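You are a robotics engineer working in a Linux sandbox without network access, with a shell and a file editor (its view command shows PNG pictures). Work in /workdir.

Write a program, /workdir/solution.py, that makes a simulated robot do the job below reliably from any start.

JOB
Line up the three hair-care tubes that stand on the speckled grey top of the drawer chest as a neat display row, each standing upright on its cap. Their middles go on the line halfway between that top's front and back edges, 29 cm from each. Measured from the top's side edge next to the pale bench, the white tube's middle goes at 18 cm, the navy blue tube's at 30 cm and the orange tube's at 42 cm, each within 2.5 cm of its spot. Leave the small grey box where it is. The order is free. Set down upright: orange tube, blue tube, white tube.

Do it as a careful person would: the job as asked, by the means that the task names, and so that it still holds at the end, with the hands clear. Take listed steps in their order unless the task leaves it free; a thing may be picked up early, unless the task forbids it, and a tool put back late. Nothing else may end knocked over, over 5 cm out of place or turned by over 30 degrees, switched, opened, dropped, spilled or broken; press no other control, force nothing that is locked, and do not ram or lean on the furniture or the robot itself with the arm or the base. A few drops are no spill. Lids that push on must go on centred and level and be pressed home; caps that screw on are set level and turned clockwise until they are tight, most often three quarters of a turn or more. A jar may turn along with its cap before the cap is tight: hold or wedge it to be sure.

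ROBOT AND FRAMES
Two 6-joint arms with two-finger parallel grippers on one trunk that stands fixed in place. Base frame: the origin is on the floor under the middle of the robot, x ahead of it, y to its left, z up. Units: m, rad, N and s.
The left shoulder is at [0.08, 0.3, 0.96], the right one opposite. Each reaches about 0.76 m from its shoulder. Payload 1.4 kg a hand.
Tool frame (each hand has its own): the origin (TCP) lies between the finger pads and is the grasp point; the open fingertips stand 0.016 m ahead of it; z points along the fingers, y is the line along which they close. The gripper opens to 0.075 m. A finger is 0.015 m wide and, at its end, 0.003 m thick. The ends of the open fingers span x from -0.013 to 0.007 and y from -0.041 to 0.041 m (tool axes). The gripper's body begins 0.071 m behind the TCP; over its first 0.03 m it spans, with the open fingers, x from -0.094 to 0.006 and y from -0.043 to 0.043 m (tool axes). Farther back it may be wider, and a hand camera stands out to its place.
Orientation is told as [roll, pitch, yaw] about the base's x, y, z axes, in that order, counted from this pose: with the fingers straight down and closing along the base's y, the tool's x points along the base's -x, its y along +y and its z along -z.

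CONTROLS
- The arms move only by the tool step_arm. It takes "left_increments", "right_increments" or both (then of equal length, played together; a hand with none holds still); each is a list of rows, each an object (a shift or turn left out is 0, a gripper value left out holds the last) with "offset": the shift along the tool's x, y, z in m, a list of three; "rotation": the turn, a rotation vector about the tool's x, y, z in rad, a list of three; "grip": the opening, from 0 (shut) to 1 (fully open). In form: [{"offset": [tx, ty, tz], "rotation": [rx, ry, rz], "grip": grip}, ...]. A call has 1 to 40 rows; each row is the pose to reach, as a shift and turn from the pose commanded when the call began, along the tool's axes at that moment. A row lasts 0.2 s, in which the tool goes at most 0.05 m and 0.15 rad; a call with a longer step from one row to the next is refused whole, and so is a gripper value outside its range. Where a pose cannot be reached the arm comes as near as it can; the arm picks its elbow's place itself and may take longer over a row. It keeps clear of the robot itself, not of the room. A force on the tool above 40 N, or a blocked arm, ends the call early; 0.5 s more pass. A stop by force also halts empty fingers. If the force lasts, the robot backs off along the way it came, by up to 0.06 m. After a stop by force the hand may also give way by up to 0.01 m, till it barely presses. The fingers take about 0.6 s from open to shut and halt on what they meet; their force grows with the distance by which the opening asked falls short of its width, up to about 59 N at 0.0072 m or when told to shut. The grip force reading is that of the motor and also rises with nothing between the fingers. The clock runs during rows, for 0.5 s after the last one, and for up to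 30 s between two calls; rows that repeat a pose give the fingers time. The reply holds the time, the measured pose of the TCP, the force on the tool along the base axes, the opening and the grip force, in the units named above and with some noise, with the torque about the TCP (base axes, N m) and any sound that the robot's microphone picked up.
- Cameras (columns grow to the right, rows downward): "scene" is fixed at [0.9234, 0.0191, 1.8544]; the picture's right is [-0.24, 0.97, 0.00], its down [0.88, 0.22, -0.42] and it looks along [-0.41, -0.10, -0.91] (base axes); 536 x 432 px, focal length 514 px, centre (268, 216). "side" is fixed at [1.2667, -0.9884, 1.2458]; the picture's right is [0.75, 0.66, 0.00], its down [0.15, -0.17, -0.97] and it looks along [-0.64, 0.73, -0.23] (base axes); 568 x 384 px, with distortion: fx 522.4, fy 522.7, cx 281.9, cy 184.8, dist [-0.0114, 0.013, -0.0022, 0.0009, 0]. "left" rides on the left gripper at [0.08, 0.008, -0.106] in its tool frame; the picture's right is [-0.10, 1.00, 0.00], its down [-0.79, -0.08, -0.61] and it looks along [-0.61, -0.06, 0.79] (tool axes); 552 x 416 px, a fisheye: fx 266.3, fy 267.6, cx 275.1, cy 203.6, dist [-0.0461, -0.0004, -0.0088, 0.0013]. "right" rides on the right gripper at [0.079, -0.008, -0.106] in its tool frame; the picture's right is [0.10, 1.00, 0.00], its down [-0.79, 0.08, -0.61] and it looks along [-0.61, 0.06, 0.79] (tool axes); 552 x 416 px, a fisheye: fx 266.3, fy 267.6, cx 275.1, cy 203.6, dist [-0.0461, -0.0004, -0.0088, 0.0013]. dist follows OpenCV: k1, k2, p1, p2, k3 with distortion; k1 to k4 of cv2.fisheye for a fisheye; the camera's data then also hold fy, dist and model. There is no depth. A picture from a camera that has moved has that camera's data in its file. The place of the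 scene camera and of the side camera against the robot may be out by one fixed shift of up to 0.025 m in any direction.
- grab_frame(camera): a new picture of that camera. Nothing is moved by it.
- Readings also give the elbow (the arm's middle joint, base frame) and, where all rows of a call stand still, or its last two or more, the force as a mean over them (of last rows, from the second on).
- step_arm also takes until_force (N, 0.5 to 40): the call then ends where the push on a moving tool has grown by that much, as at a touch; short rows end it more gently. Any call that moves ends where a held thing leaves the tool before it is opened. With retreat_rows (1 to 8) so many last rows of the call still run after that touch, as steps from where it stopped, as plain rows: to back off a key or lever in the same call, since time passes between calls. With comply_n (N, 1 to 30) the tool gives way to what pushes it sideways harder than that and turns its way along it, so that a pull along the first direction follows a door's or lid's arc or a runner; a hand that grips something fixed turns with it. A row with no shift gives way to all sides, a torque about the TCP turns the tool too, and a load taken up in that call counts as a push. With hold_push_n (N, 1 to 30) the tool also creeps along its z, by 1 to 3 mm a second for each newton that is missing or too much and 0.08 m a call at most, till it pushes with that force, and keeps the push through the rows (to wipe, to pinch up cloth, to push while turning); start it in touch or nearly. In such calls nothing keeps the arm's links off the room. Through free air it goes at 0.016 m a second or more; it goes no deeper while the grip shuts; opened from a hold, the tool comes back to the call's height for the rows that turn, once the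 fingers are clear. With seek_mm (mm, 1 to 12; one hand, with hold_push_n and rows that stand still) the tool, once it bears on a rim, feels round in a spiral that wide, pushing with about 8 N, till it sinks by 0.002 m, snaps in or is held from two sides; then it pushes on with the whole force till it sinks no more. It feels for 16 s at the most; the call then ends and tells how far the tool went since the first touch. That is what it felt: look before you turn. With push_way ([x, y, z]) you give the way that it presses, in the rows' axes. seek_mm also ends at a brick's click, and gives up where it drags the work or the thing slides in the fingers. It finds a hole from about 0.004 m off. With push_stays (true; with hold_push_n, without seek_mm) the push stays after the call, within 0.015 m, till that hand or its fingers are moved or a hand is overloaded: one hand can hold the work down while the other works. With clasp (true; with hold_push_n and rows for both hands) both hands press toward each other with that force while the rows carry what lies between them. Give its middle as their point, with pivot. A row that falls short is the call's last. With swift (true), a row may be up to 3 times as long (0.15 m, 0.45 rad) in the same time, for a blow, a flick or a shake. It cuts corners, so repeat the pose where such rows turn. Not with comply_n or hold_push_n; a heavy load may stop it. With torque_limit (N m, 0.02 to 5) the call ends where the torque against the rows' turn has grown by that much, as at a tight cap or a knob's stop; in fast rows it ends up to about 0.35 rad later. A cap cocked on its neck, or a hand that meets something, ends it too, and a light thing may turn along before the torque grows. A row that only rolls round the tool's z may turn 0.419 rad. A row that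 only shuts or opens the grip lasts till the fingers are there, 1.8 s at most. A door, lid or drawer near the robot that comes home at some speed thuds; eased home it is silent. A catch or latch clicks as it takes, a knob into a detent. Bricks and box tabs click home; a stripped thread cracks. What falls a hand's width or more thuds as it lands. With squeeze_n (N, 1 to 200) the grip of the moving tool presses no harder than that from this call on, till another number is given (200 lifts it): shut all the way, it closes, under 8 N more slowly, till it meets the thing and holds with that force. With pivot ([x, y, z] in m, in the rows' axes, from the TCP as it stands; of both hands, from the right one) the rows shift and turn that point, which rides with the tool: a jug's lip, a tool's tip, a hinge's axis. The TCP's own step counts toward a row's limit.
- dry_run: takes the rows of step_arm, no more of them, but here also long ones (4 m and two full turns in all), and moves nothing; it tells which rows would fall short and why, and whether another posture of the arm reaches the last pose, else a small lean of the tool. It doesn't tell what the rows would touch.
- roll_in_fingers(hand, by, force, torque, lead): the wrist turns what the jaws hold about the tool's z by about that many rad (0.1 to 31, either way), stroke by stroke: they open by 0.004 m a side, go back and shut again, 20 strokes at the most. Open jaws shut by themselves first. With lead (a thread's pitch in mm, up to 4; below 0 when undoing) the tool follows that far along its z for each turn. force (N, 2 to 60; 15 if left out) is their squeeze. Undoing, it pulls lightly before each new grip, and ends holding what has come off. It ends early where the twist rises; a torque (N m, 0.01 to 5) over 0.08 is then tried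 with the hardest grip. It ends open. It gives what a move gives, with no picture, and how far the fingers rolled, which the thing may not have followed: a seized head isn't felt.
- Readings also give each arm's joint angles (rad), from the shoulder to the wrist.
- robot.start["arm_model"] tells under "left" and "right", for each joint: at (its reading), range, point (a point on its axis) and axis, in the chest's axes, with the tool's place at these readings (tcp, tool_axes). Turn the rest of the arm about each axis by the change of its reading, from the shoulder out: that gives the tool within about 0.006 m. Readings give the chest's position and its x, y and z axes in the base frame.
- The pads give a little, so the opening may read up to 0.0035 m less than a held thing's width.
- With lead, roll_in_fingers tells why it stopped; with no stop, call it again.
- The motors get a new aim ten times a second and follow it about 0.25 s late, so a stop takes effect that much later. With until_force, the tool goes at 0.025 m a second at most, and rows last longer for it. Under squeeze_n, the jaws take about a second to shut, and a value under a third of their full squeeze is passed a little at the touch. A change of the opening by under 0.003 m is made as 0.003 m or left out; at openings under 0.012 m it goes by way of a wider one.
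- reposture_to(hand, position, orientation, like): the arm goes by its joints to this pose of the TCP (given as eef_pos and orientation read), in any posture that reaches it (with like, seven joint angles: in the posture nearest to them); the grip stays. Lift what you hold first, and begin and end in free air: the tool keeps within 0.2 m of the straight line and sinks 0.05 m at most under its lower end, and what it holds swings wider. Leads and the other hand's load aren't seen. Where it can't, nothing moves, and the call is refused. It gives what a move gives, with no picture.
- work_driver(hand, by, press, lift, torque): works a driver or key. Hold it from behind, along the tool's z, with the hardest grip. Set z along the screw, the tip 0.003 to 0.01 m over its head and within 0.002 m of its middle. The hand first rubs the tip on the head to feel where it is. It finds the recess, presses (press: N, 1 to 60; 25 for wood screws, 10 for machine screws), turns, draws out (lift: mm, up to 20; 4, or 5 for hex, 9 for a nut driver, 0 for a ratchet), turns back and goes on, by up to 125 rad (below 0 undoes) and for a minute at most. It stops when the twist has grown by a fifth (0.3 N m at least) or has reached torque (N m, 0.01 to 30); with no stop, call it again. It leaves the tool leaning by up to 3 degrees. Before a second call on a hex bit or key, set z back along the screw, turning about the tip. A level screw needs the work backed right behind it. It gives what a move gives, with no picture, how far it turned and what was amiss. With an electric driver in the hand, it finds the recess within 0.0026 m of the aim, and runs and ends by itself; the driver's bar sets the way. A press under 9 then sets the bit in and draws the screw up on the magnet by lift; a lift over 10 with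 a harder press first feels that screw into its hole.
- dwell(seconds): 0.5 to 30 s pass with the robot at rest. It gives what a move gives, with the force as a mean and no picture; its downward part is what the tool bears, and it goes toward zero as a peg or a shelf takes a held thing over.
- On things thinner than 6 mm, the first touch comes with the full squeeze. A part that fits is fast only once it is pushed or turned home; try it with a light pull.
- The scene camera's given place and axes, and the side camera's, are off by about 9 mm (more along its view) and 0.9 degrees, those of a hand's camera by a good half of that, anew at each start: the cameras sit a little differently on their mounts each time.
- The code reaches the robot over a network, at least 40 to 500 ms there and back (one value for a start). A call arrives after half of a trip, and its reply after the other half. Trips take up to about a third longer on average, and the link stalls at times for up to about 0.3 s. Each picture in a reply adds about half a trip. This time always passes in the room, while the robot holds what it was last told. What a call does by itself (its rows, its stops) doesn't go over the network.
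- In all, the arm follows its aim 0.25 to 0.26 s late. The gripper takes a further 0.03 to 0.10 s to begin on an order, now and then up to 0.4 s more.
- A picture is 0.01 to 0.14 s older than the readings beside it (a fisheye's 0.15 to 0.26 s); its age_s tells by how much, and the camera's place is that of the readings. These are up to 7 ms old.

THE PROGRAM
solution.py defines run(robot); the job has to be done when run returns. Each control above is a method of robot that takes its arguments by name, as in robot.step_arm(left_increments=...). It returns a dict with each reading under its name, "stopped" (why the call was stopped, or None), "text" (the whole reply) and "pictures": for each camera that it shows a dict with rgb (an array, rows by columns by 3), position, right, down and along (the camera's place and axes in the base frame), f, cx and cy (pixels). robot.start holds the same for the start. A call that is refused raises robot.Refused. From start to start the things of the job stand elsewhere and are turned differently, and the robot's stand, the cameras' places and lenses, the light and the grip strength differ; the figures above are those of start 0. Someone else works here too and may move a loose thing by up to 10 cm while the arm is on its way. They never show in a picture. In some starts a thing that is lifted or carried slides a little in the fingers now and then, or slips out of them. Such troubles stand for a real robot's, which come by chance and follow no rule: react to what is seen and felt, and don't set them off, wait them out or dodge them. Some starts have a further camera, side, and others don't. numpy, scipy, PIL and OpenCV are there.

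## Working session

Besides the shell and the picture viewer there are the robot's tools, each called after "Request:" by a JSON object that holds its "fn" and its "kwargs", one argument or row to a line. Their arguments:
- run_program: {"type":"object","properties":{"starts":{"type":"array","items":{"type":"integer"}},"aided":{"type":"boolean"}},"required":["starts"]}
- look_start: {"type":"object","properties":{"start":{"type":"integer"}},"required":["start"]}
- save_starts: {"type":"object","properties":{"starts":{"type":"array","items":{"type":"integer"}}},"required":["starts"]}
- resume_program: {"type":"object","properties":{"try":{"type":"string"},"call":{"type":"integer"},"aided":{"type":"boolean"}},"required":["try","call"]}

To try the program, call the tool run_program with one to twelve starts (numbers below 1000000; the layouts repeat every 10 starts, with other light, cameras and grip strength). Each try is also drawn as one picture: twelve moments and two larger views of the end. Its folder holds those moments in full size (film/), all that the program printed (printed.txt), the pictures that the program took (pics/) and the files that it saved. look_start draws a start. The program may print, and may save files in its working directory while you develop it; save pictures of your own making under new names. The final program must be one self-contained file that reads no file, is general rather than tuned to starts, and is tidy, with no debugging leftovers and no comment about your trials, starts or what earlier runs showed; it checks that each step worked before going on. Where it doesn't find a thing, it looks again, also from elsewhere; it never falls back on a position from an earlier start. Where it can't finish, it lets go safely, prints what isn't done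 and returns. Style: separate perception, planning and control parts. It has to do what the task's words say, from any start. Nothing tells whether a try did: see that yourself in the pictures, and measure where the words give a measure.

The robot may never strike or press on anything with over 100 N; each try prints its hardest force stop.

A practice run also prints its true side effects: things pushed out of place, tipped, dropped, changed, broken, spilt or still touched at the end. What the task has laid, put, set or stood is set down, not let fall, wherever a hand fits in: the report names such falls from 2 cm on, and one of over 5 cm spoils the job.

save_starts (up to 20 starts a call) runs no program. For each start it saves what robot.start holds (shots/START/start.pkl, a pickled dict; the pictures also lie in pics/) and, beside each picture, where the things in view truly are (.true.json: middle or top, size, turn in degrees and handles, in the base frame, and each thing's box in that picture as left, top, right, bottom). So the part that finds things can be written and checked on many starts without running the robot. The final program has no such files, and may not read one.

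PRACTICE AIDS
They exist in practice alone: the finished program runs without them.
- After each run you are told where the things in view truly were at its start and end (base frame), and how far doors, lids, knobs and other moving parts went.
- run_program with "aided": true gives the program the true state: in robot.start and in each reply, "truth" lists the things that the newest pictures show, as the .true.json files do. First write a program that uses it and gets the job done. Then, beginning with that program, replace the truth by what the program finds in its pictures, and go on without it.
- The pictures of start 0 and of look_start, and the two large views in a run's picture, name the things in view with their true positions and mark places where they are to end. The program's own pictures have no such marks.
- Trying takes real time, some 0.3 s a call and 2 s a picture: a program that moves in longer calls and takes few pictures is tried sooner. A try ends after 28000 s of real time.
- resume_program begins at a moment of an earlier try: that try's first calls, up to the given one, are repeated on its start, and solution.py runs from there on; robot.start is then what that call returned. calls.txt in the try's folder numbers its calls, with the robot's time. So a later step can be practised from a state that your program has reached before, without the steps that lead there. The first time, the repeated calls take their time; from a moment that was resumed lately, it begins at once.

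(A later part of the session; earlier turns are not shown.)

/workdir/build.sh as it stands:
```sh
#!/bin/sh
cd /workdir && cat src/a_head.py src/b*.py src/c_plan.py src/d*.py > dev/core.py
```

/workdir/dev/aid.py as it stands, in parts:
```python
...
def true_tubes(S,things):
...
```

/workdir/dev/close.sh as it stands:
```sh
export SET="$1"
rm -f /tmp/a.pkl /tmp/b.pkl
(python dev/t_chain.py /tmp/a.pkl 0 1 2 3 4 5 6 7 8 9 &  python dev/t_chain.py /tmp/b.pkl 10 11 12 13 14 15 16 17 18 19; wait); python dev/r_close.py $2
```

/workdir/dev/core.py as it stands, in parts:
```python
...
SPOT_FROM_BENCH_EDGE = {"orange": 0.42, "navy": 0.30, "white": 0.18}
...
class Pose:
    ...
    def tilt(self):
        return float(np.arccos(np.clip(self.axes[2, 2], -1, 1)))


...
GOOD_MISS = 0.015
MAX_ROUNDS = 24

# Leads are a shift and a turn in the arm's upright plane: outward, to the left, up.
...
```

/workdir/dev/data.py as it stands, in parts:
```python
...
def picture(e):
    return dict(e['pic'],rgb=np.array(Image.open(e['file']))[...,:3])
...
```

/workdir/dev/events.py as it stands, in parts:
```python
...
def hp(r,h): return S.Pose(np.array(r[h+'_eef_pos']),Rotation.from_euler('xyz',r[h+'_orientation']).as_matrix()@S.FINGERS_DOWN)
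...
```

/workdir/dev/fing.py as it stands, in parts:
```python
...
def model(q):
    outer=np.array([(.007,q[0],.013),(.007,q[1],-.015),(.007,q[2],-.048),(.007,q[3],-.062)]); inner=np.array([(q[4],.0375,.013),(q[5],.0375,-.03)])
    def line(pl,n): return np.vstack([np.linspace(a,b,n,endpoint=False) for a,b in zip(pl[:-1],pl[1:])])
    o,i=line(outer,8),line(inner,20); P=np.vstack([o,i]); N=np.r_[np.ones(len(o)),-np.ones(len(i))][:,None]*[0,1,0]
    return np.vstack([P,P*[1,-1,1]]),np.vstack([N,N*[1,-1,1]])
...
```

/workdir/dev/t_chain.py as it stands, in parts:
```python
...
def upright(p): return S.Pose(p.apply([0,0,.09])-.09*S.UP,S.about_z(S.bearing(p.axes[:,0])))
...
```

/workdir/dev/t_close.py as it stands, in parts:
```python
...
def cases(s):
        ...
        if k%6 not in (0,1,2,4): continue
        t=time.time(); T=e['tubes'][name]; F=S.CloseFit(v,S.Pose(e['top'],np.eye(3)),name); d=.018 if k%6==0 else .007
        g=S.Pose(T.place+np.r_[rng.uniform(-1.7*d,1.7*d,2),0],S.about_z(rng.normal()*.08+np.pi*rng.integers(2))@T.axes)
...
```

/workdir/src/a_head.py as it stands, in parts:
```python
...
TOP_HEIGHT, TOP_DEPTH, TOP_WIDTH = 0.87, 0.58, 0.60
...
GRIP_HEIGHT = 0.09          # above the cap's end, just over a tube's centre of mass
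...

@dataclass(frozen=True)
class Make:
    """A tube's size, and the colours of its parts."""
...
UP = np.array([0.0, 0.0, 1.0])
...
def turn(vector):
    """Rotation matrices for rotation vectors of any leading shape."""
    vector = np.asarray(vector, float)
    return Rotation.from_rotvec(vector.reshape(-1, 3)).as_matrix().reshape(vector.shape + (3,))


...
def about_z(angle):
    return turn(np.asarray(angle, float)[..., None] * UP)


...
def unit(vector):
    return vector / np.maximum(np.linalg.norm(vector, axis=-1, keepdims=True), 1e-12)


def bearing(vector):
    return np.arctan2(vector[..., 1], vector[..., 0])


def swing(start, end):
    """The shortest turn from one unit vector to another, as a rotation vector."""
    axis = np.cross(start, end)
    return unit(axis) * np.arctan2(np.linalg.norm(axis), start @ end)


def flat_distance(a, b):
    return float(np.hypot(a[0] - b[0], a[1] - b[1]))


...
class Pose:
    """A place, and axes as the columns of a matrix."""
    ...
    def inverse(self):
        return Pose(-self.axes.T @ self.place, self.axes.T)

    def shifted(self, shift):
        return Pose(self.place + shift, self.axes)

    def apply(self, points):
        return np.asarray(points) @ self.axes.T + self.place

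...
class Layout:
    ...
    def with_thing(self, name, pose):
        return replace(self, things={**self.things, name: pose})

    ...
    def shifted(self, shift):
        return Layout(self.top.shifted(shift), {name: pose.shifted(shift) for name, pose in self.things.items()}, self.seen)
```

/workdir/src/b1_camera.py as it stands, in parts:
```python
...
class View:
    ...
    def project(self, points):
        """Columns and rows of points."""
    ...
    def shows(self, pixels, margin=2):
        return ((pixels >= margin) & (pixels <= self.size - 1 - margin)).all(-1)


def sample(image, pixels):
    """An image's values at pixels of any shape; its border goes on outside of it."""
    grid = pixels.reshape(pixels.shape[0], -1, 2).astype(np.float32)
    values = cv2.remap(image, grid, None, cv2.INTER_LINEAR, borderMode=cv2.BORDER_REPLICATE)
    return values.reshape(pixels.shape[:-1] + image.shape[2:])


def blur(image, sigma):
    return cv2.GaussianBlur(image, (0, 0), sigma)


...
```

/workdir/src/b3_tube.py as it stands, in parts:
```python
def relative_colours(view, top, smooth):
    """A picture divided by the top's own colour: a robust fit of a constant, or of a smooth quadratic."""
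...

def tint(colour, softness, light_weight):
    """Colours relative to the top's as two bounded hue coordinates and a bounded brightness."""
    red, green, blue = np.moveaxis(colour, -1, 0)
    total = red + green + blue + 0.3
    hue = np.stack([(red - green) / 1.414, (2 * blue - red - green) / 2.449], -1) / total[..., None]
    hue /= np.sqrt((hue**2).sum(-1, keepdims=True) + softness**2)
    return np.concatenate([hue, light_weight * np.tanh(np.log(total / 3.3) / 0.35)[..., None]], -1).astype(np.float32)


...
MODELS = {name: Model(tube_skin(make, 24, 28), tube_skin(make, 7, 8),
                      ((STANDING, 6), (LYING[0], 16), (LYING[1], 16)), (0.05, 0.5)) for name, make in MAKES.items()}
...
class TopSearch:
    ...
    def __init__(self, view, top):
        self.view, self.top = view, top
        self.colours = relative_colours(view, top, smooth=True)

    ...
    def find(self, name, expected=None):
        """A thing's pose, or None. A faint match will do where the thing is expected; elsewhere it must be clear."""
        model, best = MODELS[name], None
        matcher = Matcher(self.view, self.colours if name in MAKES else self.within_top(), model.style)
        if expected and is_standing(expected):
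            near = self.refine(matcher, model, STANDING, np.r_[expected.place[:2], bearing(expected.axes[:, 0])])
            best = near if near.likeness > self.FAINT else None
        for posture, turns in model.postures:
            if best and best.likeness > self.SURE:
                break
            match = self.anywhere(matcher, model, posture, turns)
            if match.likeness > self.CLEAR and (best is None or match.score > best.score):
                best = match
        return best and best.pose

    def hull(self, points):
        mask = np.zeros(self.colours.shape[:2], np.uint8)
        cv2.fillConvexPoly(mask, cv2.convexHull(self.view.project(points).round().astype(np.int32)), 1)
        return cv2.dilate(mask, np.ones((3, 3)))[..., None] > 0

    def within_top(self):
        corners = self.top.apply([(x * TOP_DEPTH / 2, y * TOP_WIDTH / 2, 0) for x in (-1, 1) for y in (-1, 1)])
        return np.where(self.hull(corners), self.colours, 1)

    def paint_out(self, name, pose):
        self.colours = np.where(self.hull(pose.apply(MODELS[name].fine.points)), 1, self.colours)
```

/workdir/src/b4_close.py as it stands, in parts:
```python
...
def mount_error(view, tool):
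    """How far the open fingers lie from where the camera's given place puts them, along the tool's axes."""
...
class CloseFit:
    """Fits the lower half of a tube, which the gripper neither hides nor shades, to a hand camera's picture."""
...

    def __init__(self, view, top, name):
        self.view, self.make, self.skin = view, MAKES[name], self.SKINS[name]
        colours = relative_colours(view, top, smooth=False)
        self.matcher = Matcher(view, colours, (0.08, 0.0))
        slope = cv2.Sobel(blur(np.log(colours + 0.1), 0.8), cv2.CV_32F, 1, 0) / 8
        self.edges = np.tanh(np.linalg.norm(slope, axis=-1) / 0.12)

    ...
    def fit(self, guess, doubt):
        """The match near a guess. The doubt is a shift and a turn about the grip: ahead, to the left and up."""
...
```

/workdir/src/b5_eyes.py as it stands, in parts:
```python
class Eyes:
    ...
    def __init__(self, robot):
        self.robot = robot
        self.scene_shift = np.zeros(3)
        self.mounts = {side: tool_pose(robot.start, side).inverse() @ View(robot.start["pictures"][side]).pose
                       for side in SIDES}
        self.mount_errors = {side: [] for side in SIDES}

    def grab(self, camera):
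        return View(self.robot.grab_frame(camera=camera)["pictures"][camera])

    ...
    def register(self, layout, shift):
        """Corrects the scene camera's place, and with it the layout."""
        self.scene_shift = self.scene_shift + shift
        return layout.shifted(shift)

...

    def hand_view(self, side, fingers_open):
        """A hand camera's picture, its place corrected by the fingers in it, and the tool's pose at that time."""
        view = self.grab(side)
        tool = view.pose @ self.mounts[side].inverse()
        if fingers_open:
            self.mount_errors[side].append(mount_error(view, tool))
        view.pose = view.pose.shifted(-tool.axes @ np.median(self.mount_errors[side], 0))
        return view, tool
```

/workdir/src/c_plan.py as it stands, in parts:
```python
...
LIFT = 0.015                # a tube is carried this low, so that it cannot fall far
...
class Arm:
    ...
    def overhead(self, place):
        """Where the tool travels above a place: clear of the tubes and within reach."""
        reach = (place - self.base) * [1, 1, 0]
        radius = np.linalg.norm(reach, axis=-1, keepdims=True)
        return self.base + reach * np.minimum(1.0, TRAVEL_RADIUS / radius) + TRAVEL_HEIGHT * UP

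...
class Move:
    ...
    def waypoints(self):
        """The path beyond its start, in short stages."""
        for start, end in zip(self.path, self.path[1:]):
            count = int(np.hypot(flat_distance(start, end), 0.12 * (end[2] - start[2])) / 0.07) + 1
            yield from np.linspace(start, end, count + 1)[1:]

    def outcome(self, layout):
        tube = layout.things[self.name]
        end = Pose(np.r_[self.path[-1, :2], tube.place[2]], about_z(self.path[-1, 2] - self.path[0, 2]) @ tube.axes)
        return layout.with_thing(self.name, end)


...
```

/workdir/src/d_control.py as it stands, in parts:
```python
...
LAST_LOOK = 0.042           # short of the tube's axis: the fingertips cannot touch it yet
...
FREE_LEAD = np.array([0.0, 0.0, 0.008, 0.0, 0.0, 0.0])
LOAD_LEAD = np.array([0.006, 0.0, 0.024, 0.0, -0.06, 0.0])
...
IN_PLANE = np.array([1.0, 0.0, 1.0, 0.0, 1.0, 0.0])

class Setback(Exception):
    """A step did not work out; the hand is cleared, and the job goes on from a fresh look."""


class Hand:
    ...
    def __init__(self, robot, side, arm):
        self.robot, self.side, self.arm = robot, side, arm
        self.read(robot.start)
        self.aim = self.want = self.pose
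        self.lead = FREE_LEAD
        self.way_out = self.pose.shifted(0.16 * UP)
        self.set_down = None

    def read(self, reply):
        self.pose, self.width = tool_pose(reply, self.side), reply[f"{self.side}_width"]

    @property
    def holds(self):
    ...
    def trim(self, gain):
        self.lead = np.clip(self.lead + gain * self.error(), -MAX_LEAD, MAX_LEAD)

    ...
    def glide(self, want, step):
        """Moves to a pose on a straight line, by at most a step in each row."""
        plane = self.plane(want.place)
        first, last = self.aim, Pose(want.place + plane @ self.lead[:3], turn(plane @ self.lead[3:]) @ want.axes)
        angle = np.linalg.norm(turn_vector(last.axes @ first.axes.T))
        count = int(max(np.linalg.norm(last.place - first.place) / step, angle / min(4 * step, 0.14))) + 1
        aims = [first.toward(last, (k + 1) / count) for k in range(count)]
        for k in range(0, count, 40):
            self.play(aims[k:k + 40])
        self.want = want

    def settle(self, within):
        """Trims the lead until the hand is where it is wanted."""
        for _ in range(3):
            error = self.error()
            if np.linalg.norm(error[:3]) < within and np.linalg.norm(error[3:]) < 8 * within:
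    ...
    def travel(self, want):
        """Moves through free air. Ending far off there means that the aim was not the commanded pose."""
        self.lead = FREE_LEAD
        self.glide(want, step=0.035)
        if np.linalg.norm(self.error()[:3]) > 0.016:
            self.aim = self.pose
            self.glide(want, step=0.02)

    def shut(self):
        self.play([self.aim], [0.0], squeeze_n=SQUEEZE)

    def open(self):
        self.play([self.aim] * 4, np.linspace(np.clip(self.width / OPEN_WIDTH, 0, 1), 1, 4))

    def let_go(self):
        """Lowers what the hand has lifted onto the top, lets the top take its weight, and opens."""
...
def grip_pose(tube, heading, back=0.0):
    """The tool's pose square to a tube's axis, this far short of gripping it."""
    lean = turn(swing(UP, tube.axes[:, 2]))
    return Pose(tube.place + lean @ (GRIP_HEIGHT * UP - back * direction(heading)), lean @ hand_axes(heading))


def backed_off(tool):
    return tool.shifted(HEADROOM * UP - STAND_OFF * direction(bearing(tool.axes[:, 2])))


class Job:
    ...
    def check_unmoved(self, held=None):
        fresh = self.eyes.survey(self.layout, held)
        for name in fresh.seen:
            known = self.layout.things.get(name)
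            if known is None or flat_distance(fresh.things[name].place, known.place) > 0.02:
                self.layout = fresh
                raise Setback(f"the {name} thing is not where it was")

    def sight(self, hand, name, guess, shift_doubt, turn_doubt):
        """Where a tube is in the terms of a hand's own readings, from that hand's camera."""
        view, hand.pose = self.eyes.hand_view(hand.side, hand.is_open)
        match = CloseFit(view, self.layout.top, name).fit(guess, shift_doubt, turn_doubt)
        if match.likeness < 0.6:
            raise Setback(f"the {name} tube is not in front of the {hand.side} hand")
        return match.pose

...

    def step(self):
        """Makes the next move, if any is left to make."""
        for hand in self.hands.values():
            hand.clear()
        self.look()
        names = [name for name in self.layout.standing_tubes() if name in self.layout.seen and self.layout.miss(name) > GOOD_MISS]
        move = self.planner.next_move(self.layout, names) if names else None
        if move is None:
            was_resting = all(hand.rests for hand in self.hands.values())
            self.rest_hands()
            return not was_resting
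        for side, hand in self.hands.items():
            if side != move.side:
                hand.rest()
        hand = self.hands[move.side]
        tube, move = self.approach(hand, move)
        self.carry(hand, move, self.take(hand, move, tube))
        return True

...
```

View /workdir/pics/v1.png

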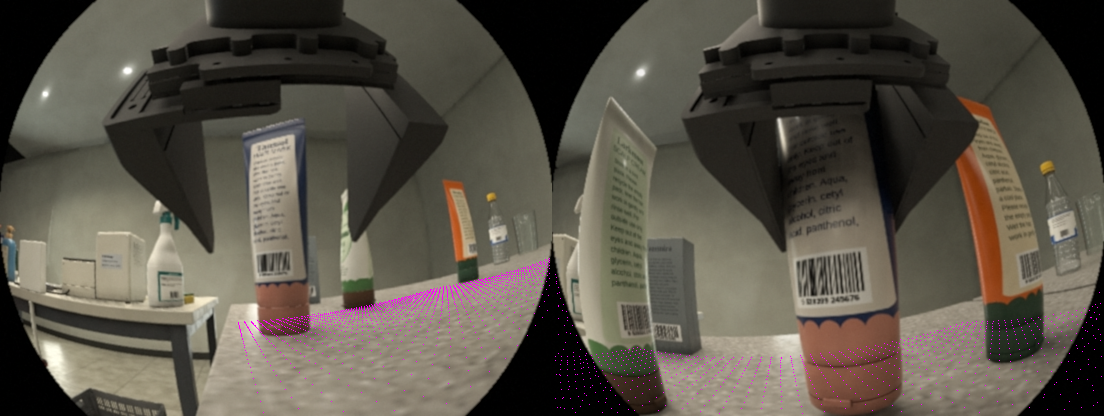

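```bash
cd /workdir && python - <<'E'
def sub(p,a,b):
    s=open(p).read(); assert a in s,(p,a); open(p,'w').write(s.replace(a,b,1))
p='src/b1_camera.py'
sub(p,'''self.size - 1 - margin)).all(-1)
''','''self.size - 1 - margin)).all(-1)

    def hull(self, points):
        """A mask of the pixels that a cloud of points covers."""
        pixels, mask = self.project(points), np.zeros(self.rgb.shape[:2], np.uint8)
        pixels = pixels[self.shows(pixels, margin=-20)].round().astype(np.int32)
        if len(pixels):
            cv2.fillConvexPoly(mask, cv2.convexHull(pixels), 1)
        return cv2.dilate(mask, np.ones((3, 3))) > 0

    def relative_to(self, grey):
        return ((blur(self.rgb, 0.6) + 1) / grey).astype(np.float32)
''')
p='src/b3_tube.py'; s=open(p).read()
s='''

TOP_POINTS = np.mgrid[-0.5:0.5:45j, -0.5:0.5:45j, :1].reshape(3, -1).T * [TOP_DEPTH, TOP_WIDTH, 0]


def top_grey(view, top, smooth):
    """The top's own colour at each pixel: a robust fit of a constant, or of a smooth quadratic."""
    pixels = np.mgrid[:view.size[0], :view.size[1]].T
    u, v = np.moveaxis(pixels / view.size - 0.5, -1, 0)
    terms = np.dstack([np.ones_like(u)] + ([u, v, u * u, u * v, v * v] if smooth else []))
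    lit = (view.rgb.mean(-1) > 15) & (pixels % 4 == 0).all(-1)
    used = lit & view.hull(top.apply(0.93 * TOP_POINTS))
    used = used if used.sum() > 100 else lit
    colours = np.log(blur(view.rgb, 1.5)[used] + 1)
    fitted = np.median(colours, 0)
    for scale in 0.25, 0.15, 0.08, 0.08:
        weight = 1 / (1 + ((colours - fitted)**2).sum(-1, keepdims=True) / (3 * scale**2))
        factors = np.linalg.lstsq(weight * terms[used], weight * colours, rcond=None)[0]
        fitted = terms[used] @ factors
    return np.exp(np.clip(terms @ factors, fitted.min(0), fitted.max(0)))


'''+s[s.index('def tint('):]
s=s[:s.index('    def hull(self, points):')]+'''    def paint_out(self, name, pose):
        self.colours[self.view.hull(pose.apply(MODELS[name].fine.points))] = 1
'''
s=s.replace("relative_colours(view, top, smooth=True)","view.relative_to(top_grey(view, top, smooth=True))\n        self.on_top = view.hull(top.apply(TOP_POINTS))[..., None]")
s=s.replace("else self.within_top(), model.style)","else np.where(self.on_top, self.colours, 1), model.style)")
open(p,'w').write(s)
p='src/b4_close.py'
sub(p,"def __init__(self, view, top, name):","def __init__(self, view, grey, name):")
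sub(p,"relative_colours(view, top, smooth=False)","view.relative_to(grey)")
sub(p,"KC=40\n",""); sub(p,"KC *","40 *")
p='src/b5_eyes.py'; s=open(p).read()
s=s[:s.index('    def hand_view')]+'''    def close_up(self, side, name, top, fingers_open):
        """A hand camera's picture, ready for fitting a tube, and the tool's pose at that time."""
        view = self.grab(side)
        tool = view.pose @ self.mounts[side].inverse()
        if fingers_open:
            self.corrections[side].append([mount_error(view, tool), top_grey(view, top, smooth=False)[0, 0]])
        error, grey = np.median(self.corrections[side], 0)
        view.pose = view.pose.shifted(-tool.axes @ error)
        return CloseFit(view, grey, name), tool
'''
s=s.replace("self.mount_errors = {","self.corrections = {")
open(p,'w').write(s)

p='src/a_head.py'
sub(p,'''@dataclass(frozen=True)
class Layout:''','''def upright(tube):
    """A tube set plumb about the place where it is gripped."""
    return Pose(tube.apply(GRIP_HEIGHT * UP) - GRIP_HEIGHT * UP, about_z(bearing(tube.axes[:, 0])))


@dataclass(frozen=True)
class Layout:''')

p='src/d_control.py'
sub(p,'''

class Setback''','''
# How far a tube may be from its guessed pose: a shift and a turn, each ahead, to the left and up.
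DOUBT_FROM_SCENE = (0.02, 0.02, 0.015, 0.05, 0.03, 0.1)
DOUBT_NEARER = (0.007, 0.007, 0.007, 0.05, 0.03, 0.08)
DOUBT_GRIPPED = (0.005, 0.004, 0.005, 0.05, 0.03, 0.35)
DOUBT_CARRIED = (0.001, 0.001, 0.01, 0.02, 0.08, 0.1)
MAX_RIGHTING = 0.14         # of a tube that has tipped in the fingers: more would bring the camera down on the top


class Setback''')
sub(p,'''            self.aim = self.want = self.pose
            self.lead = FREE_LEAD
            raise Setback(f"the {self.side} hand was stopped: {reply['stopped']}")
''','''            self.give_up(f"was stopped: {reply['stopped']}")

    def give_up(self, reason):
        """The commanded pose is no longer known, so the aim starts anew from where the hand is."""
        self.aim = self.want = self.pose
        self.lead = FREE_LEAD
        raise Setback(f"the {self.side} hand {reason}")
''')
sub(p,'''        self.want = want

    def settle''','''        self.want = want
        error = self.error()
        if np.linalg.norm(error[:3]) > 0.05 or np.linalg.norm(error[3:]) > 0.25:
            self.give_up("did not get where it was sent")

    def settle''')
sub(p,'''            self.set_down = None
            self.glide(want, step=0.007)
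''','''            self.set_down = None
            self.glide(want.shifted(LIFT * UP), step=0.012)
            self.settle(0.004)
            want = want.shifted(-0.003 * UP)
            self.glide(want, step=0.007)
''')
s=open(p).read()
a,b=s.index('    def sight(self'),s.index('    def step(self')
s=s[:a]+'''    def sight(self, hand, name, guess, doubt):
        """Where a tube is in the terms of a hand's own readings, from that hand's camera."""
        picture, hand.pose = self.eyes.close_up(hand.side, name, self.layout.top, hand.is_open)
        match = (picture.fit_either_face if doubt is DOUBT_FROM_SCENE else picture.fit)(guess, doubt)
        if match.likeness < 0.65:
            raise Setback(f"the {name} tube is not in front of the {hand.side} hand")
        return match.pose

    def approach(self, hand, move):
        """Brings the open hand down behind a tube; gives the tube as sighted, and the move made true to it."""
        name, heading = move.name, move.path[0, 2]
        planned = self.layout.things[name]
        stand_off = backed_off(grip_pose(planned, heading))
        hand.travel(Pose(hand.arm.overhead(stand_off.place), stand_off.axes))
        self.check_unmoved()
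        hand.glide(stand_off, step=0.025)
        self.check_unmoved()
        tube = self.sight(hand, name, planned, DOUBT_FROM_SCENE)
        shift = (upright(tube).place - planned.place) * [1, 1, 0]
        self.layout = self.eyes.register(self.layout, shift)
        move = self.planner.carry(self.layout, name, hand.side, np.r_[move.path[-1, :2], TOP_HEIGHT] + shift, heading)
        if move is None:
            raise Setback(f"the {name} tube has no clear way from here")
        return tube, move

    def take(self, hand, move, tube):
        """Closes in on a tube, looking and lining up anew at each stage, and grips it."""
        heading = move.path[0, 2]
        for back in LAST_LOOK, 0.0:
            hand.way_out = backed_off(grip_pose(tube, heading))
            hand.glide(grip_pose(tube, heading, back), step=0.014)
            hand.trim(0.4 * IN_PLANE)
            tube = self.sight(hand, move.name, upright(tube), DOUBT_NEARER)
            hand.glide(grip_pose(tube, heading, back), step=0.01)
            hand.settle(0.004)
        hand.shut()
        if not hand.holds:
            raise Setback(f"the fingers missed the {move.name} tube")
        return tube

    def seat(self, hand, name, first):
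        """How a tube sits in the fingers now, given how it sat at first. Its twist does not matter."""
        seen = self.sight(hand, name, hand.pose @ first, DOUBT_CARRIED)
        seen = hand.pose.inverse() @ seen
        tipped = np.clip(swing(first.axes[:, 2], seen.axes[:, 2]), -MAX_RIGHTING, MAX_RIGHTING)
        return Pose(seen.place, turn(tipped) @ first.axes)

    def carry(self, hand, move, tube):
        """Carries the gripped tube low along the move's path and sets it down, allowing for slides in the fingers."""
        gripped = self.sight(hand, move.name, upright(tube), DOUBT_GRIPPED)
        start = Pose(np.r_[upright(tube).place[:2], gripped.place[2]], gripped.axes)
        first, free_lead, width = hand.pose.inverse() @ gripped, hand.lead, hand.width

        def hover(point, seat):
            change = point - move.path[0]
            low = Pose(start.place + np.r_[change[:2], 0.0], about_z(change[2]) @ start.axes) @ seat.inverse()
            hand.glide(low.shifted(LIFT * UP), step=0.015)
            hand.set_down, hand.way_out = (low, free_lead), backed_off(low)
            self.layout = self.layout.with_thing(move.name, move.tube_at(point, standing))
            if not hand.holds:
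                raise Setback(f"the {move.name} tube slipped out")

        standing, seat = self.layout.things[move.name], first
        hand.lead = free_lead * IN_PLANE + LOAD_LEAD
        hover(move.path[0], seat)
        hand.settle(0.005)
        self.check_unmoved(held=move.name)
        for point in move.waypoints():
            if abs(hand.width - width) > 0.001:
                seat, width = self.seat(hand, move.name, first), hand.width
            hover(point, seat)
            hand.trim(0.6 * IN_PLANE)
        hover(move.path[-1], self.seat(hand, move.name, first))
        hand.let_go()

'''+s[b:]
open(p,'w').write(s)
p='src/c_plan.py'
sub(p,'''    def outcome(self, layout):
        tube = layout.things[self.name]
        end = Pose(np.r_[self.path[-1, :2], tube.place[2]], about_z(self.path[-1, 2] - self.path[0, 2]) @ tube.axes)
        return layout.with_thing(self.name, end)
''','''    def tube_at(self, point, start):
        """Where a tube stands if it is set down at a point of the path."""
        return Pose(np.r_[point[:2], TOP_HEIGHT], about_z(point[2] - self.path[0, 2]) @ start.axes)

    def outcome(self, layout):
        return layout.with_thing(self.name, self.tube_at(self.path[-1], layout.things[self.name]))
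''')
p='dev/t_chain.py'
sub(p,"F=S.CloseFit(v,S.Pose(e['top'],np.eye(3)),name)","G=G if k%6>1 else S.top_grey(v,S.Pose(e['top'],np.eye(3)),False)[0,0]; F=S.CloseFit(v,G,name)")
E
./build.sh; bash dev/close.sh "" 2>&1 | tail -9
cat > dev/t_absent.py <<'E'
from t_close import *
R=[]
for s in map(int,sys.argv[1:]):
    for k,e,v,tool,name,sh,f in cases(s):
        if k%6>1: continue
        T=e['tubes'][name]; G=S.top_grey(v,S.Pose(e['top'],np.eye(3)),False)[0,0]; D=S.DOUBT_NEARER if k%6 else S.DOUBT_FROM_SCENE
        side=np.cross(S.UP,S.unit((T.place-v.pose.place)*[1,1,0]))
        r=[k%6]
        for d in .02,-.035,.05,-.07,.1:
            m=S.CloseFit(v,G,name).fit(T.shifted(d*side),D); r+=[m.likeness,S.flat_distance(m.pose.place,T.place)]
        R.append(r)
R=np.array(R)
for ph in 0,1:
    r=R[R[:,0]==ph]
    for j in range(5):
        q,d=r[:,1+2*j],r[:,2+2*j]; bad=d>.022; print(ph,j,'found',(~bad).sum(),'q',q[~bad].min(initial=1).round(2),'wrong',bad.sum(),np.sort(q[bad])[::-1][:5].round(2))
E
python dev/t_absent.py 0 2 3 6 7 8 11 14 15 19
```

```text
0 64 mean [  3.3   -0.2    6.83  -0.52   0.22 112.94  -0.17   6.11   0.92   1.13   0.  ] 
     sd [ 4.83  4.99 11.34  2.22  0.55  4.62  4.94 12.1   0.02  4.37  0.  ] minq 0.88 maxfwd 18.0
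1 64 mean [ 2.63  0.21  6.64 -0.64  0.55 47.14  0.28  9.64  0.92  1.62  0.  ] 
     sd [ 3.13  4.9   9.75  2.16  0.66  3.63  5.14 10.01  0.02  4.83  0.  ] minq 0.88 maxfwd 10.0
2 64 mean [ 0.51  0.18  7.06 -0.45  0.77  0.82  0.11  3.9   0.92  2.41  0.  ] 
     sd [2.2  4.99 8.59 1.97 0.79 2.53 1.1  8.99 0.02 6.33 0.  ] minq 0.87 maxfwd 6.0
4 64 mean [-0.08  0.29  7.8  -0.45  1.    0.77  0.1   3.63  0.92  2.47  0.  ] 
     sd [2.67 3.58 8.31 1.89 1.48 2.59 1.08 9.21 0.02 6.48 0.  ] minq 0.88 maxfwd 6.0
in hand change sd [1.19 0.72 1.46 0.33 0.47 0.97] median [0.65 0.23 1.07 0.25 0.16 0.75] max [6.18 3.33 4.78 1.09 2.26 3.06] 0.7816492486745119
0 0 found 32 q 0.88 wrong 0 []
0 1 found 32 q 0.88 wrong 0 []
0 2 found 32 q 0.88 wrong 0 []
0 3 found 31 q 0.89 wrong 1 [0.64]
0 4 found 0 q 1.0 wrong 32 [0.59 0.57 0.57 0.56 0.55]
1 0 found 32 q 0.88 wrong 0 []
1 1 found 32 q 0.88 wrong 0 []
1 2 found 25 q 0.76 wrong 7 [ 0.07  0.04  0.02  0.02 -0.05]
1 3 found 0 q 1.0 wrong 32 [0.2  0.2  0.15 0.15 0.12]
1 4 found 0 q 1.0 wrong 32 [0.51 0.5  0.5  0.46 0.44]
```

```bash
cd /workdir && python - <<'E'
def sub(p,a,b):
    s=open(p).read(); assert a in s,(p,a); open(p,'w').write(s.replace(a,b,1))
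p='src/d_control.py'
sub(p,"match.likeness < 0.65","match.likeness < 0.72")
sub(p,'''        self.layout = self.eyes.register(''','''        if np.linalg.norm((self.eyes.scene_shift + shift)[:2]) > MAX_SCENE_SHIFT:
            raise Setback(f"the cameras disagree about the {name} tube")
        self.layout = self.eyes.register(''')
sub(p,"MAX_ROUNDS = 24\n","MAX_SCENE_SHIFT = 0.075\nMAX_ROUNDS = 24\n")
E
./build.sh
cat > dev/summ.py <<'E'
import sys,glob,pickle,numpy as np
sys.path.insert(0,'/workdir/dev')
import core as S, aid
from events import hp
for d in sorted(sum((glob.glob(a) for a in sys.argv[1:]),[]),key=lambda d:int(d.split('start')[1])):
    L=pickle.load(open(d+'/log.pkl','rb')); T={}; top=None; tilt={}; drops=[]; lifts=[]; prev=None; brush=[]
    for e in L:
        new=aid.true_tubes(S,e['truth']); old=dict(T); T.update(new)
        for t in e['truth']:
            if 'supply chest worktop' in t['name']: top=np.array(t['top'])
        for n,t in new.items():
            tilt[n]=max(tilt.get(n,0),np.degrees(t.tilt))
            near=[h for h in S.SIDES if np.linalg.norm(hp(e['reading'],h).place-t.apply([0,0,.09]))<.04]
            held=near and e['reading'][near[0]+'_width']<.07
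            if e['tags'][:1]==['open'] and near: drops.append(f"{(old[n].place[2]-.87)*1e3:.0f}/{np.degrees(old[n].tilt):.0f}")
            elif held and 'hover' in e['tags']: lifts.append((t.place[2]-.87)*1e3)
            elif not held and n in old and (np.linalg.norm(t.place-old[n].place)>.002 or t.tilt>.02): brush.append(f"{e['n']}:{n[0]}{np.linalg.norm(t.place-old[n].place)*1e3:.0f}mm{np.degrees(t.tilt):.0f}deg")
    miss=[round(1e3*S.flat_distance(T[n].place,top+[0,.3-S.SPOT_FROM_BENCH_EDGE[n],0])) for n in S.MAKES]
    print(d[5:],'miss',miss,'maxtilt',[round(tilt[n]) for n in S.MAKES],'release z/tilt',' '.join(drops),'lift',np.percentile(lifts,[0,50,100]).round().astype(int),brush or '')
E
```

```text
(no output)
```

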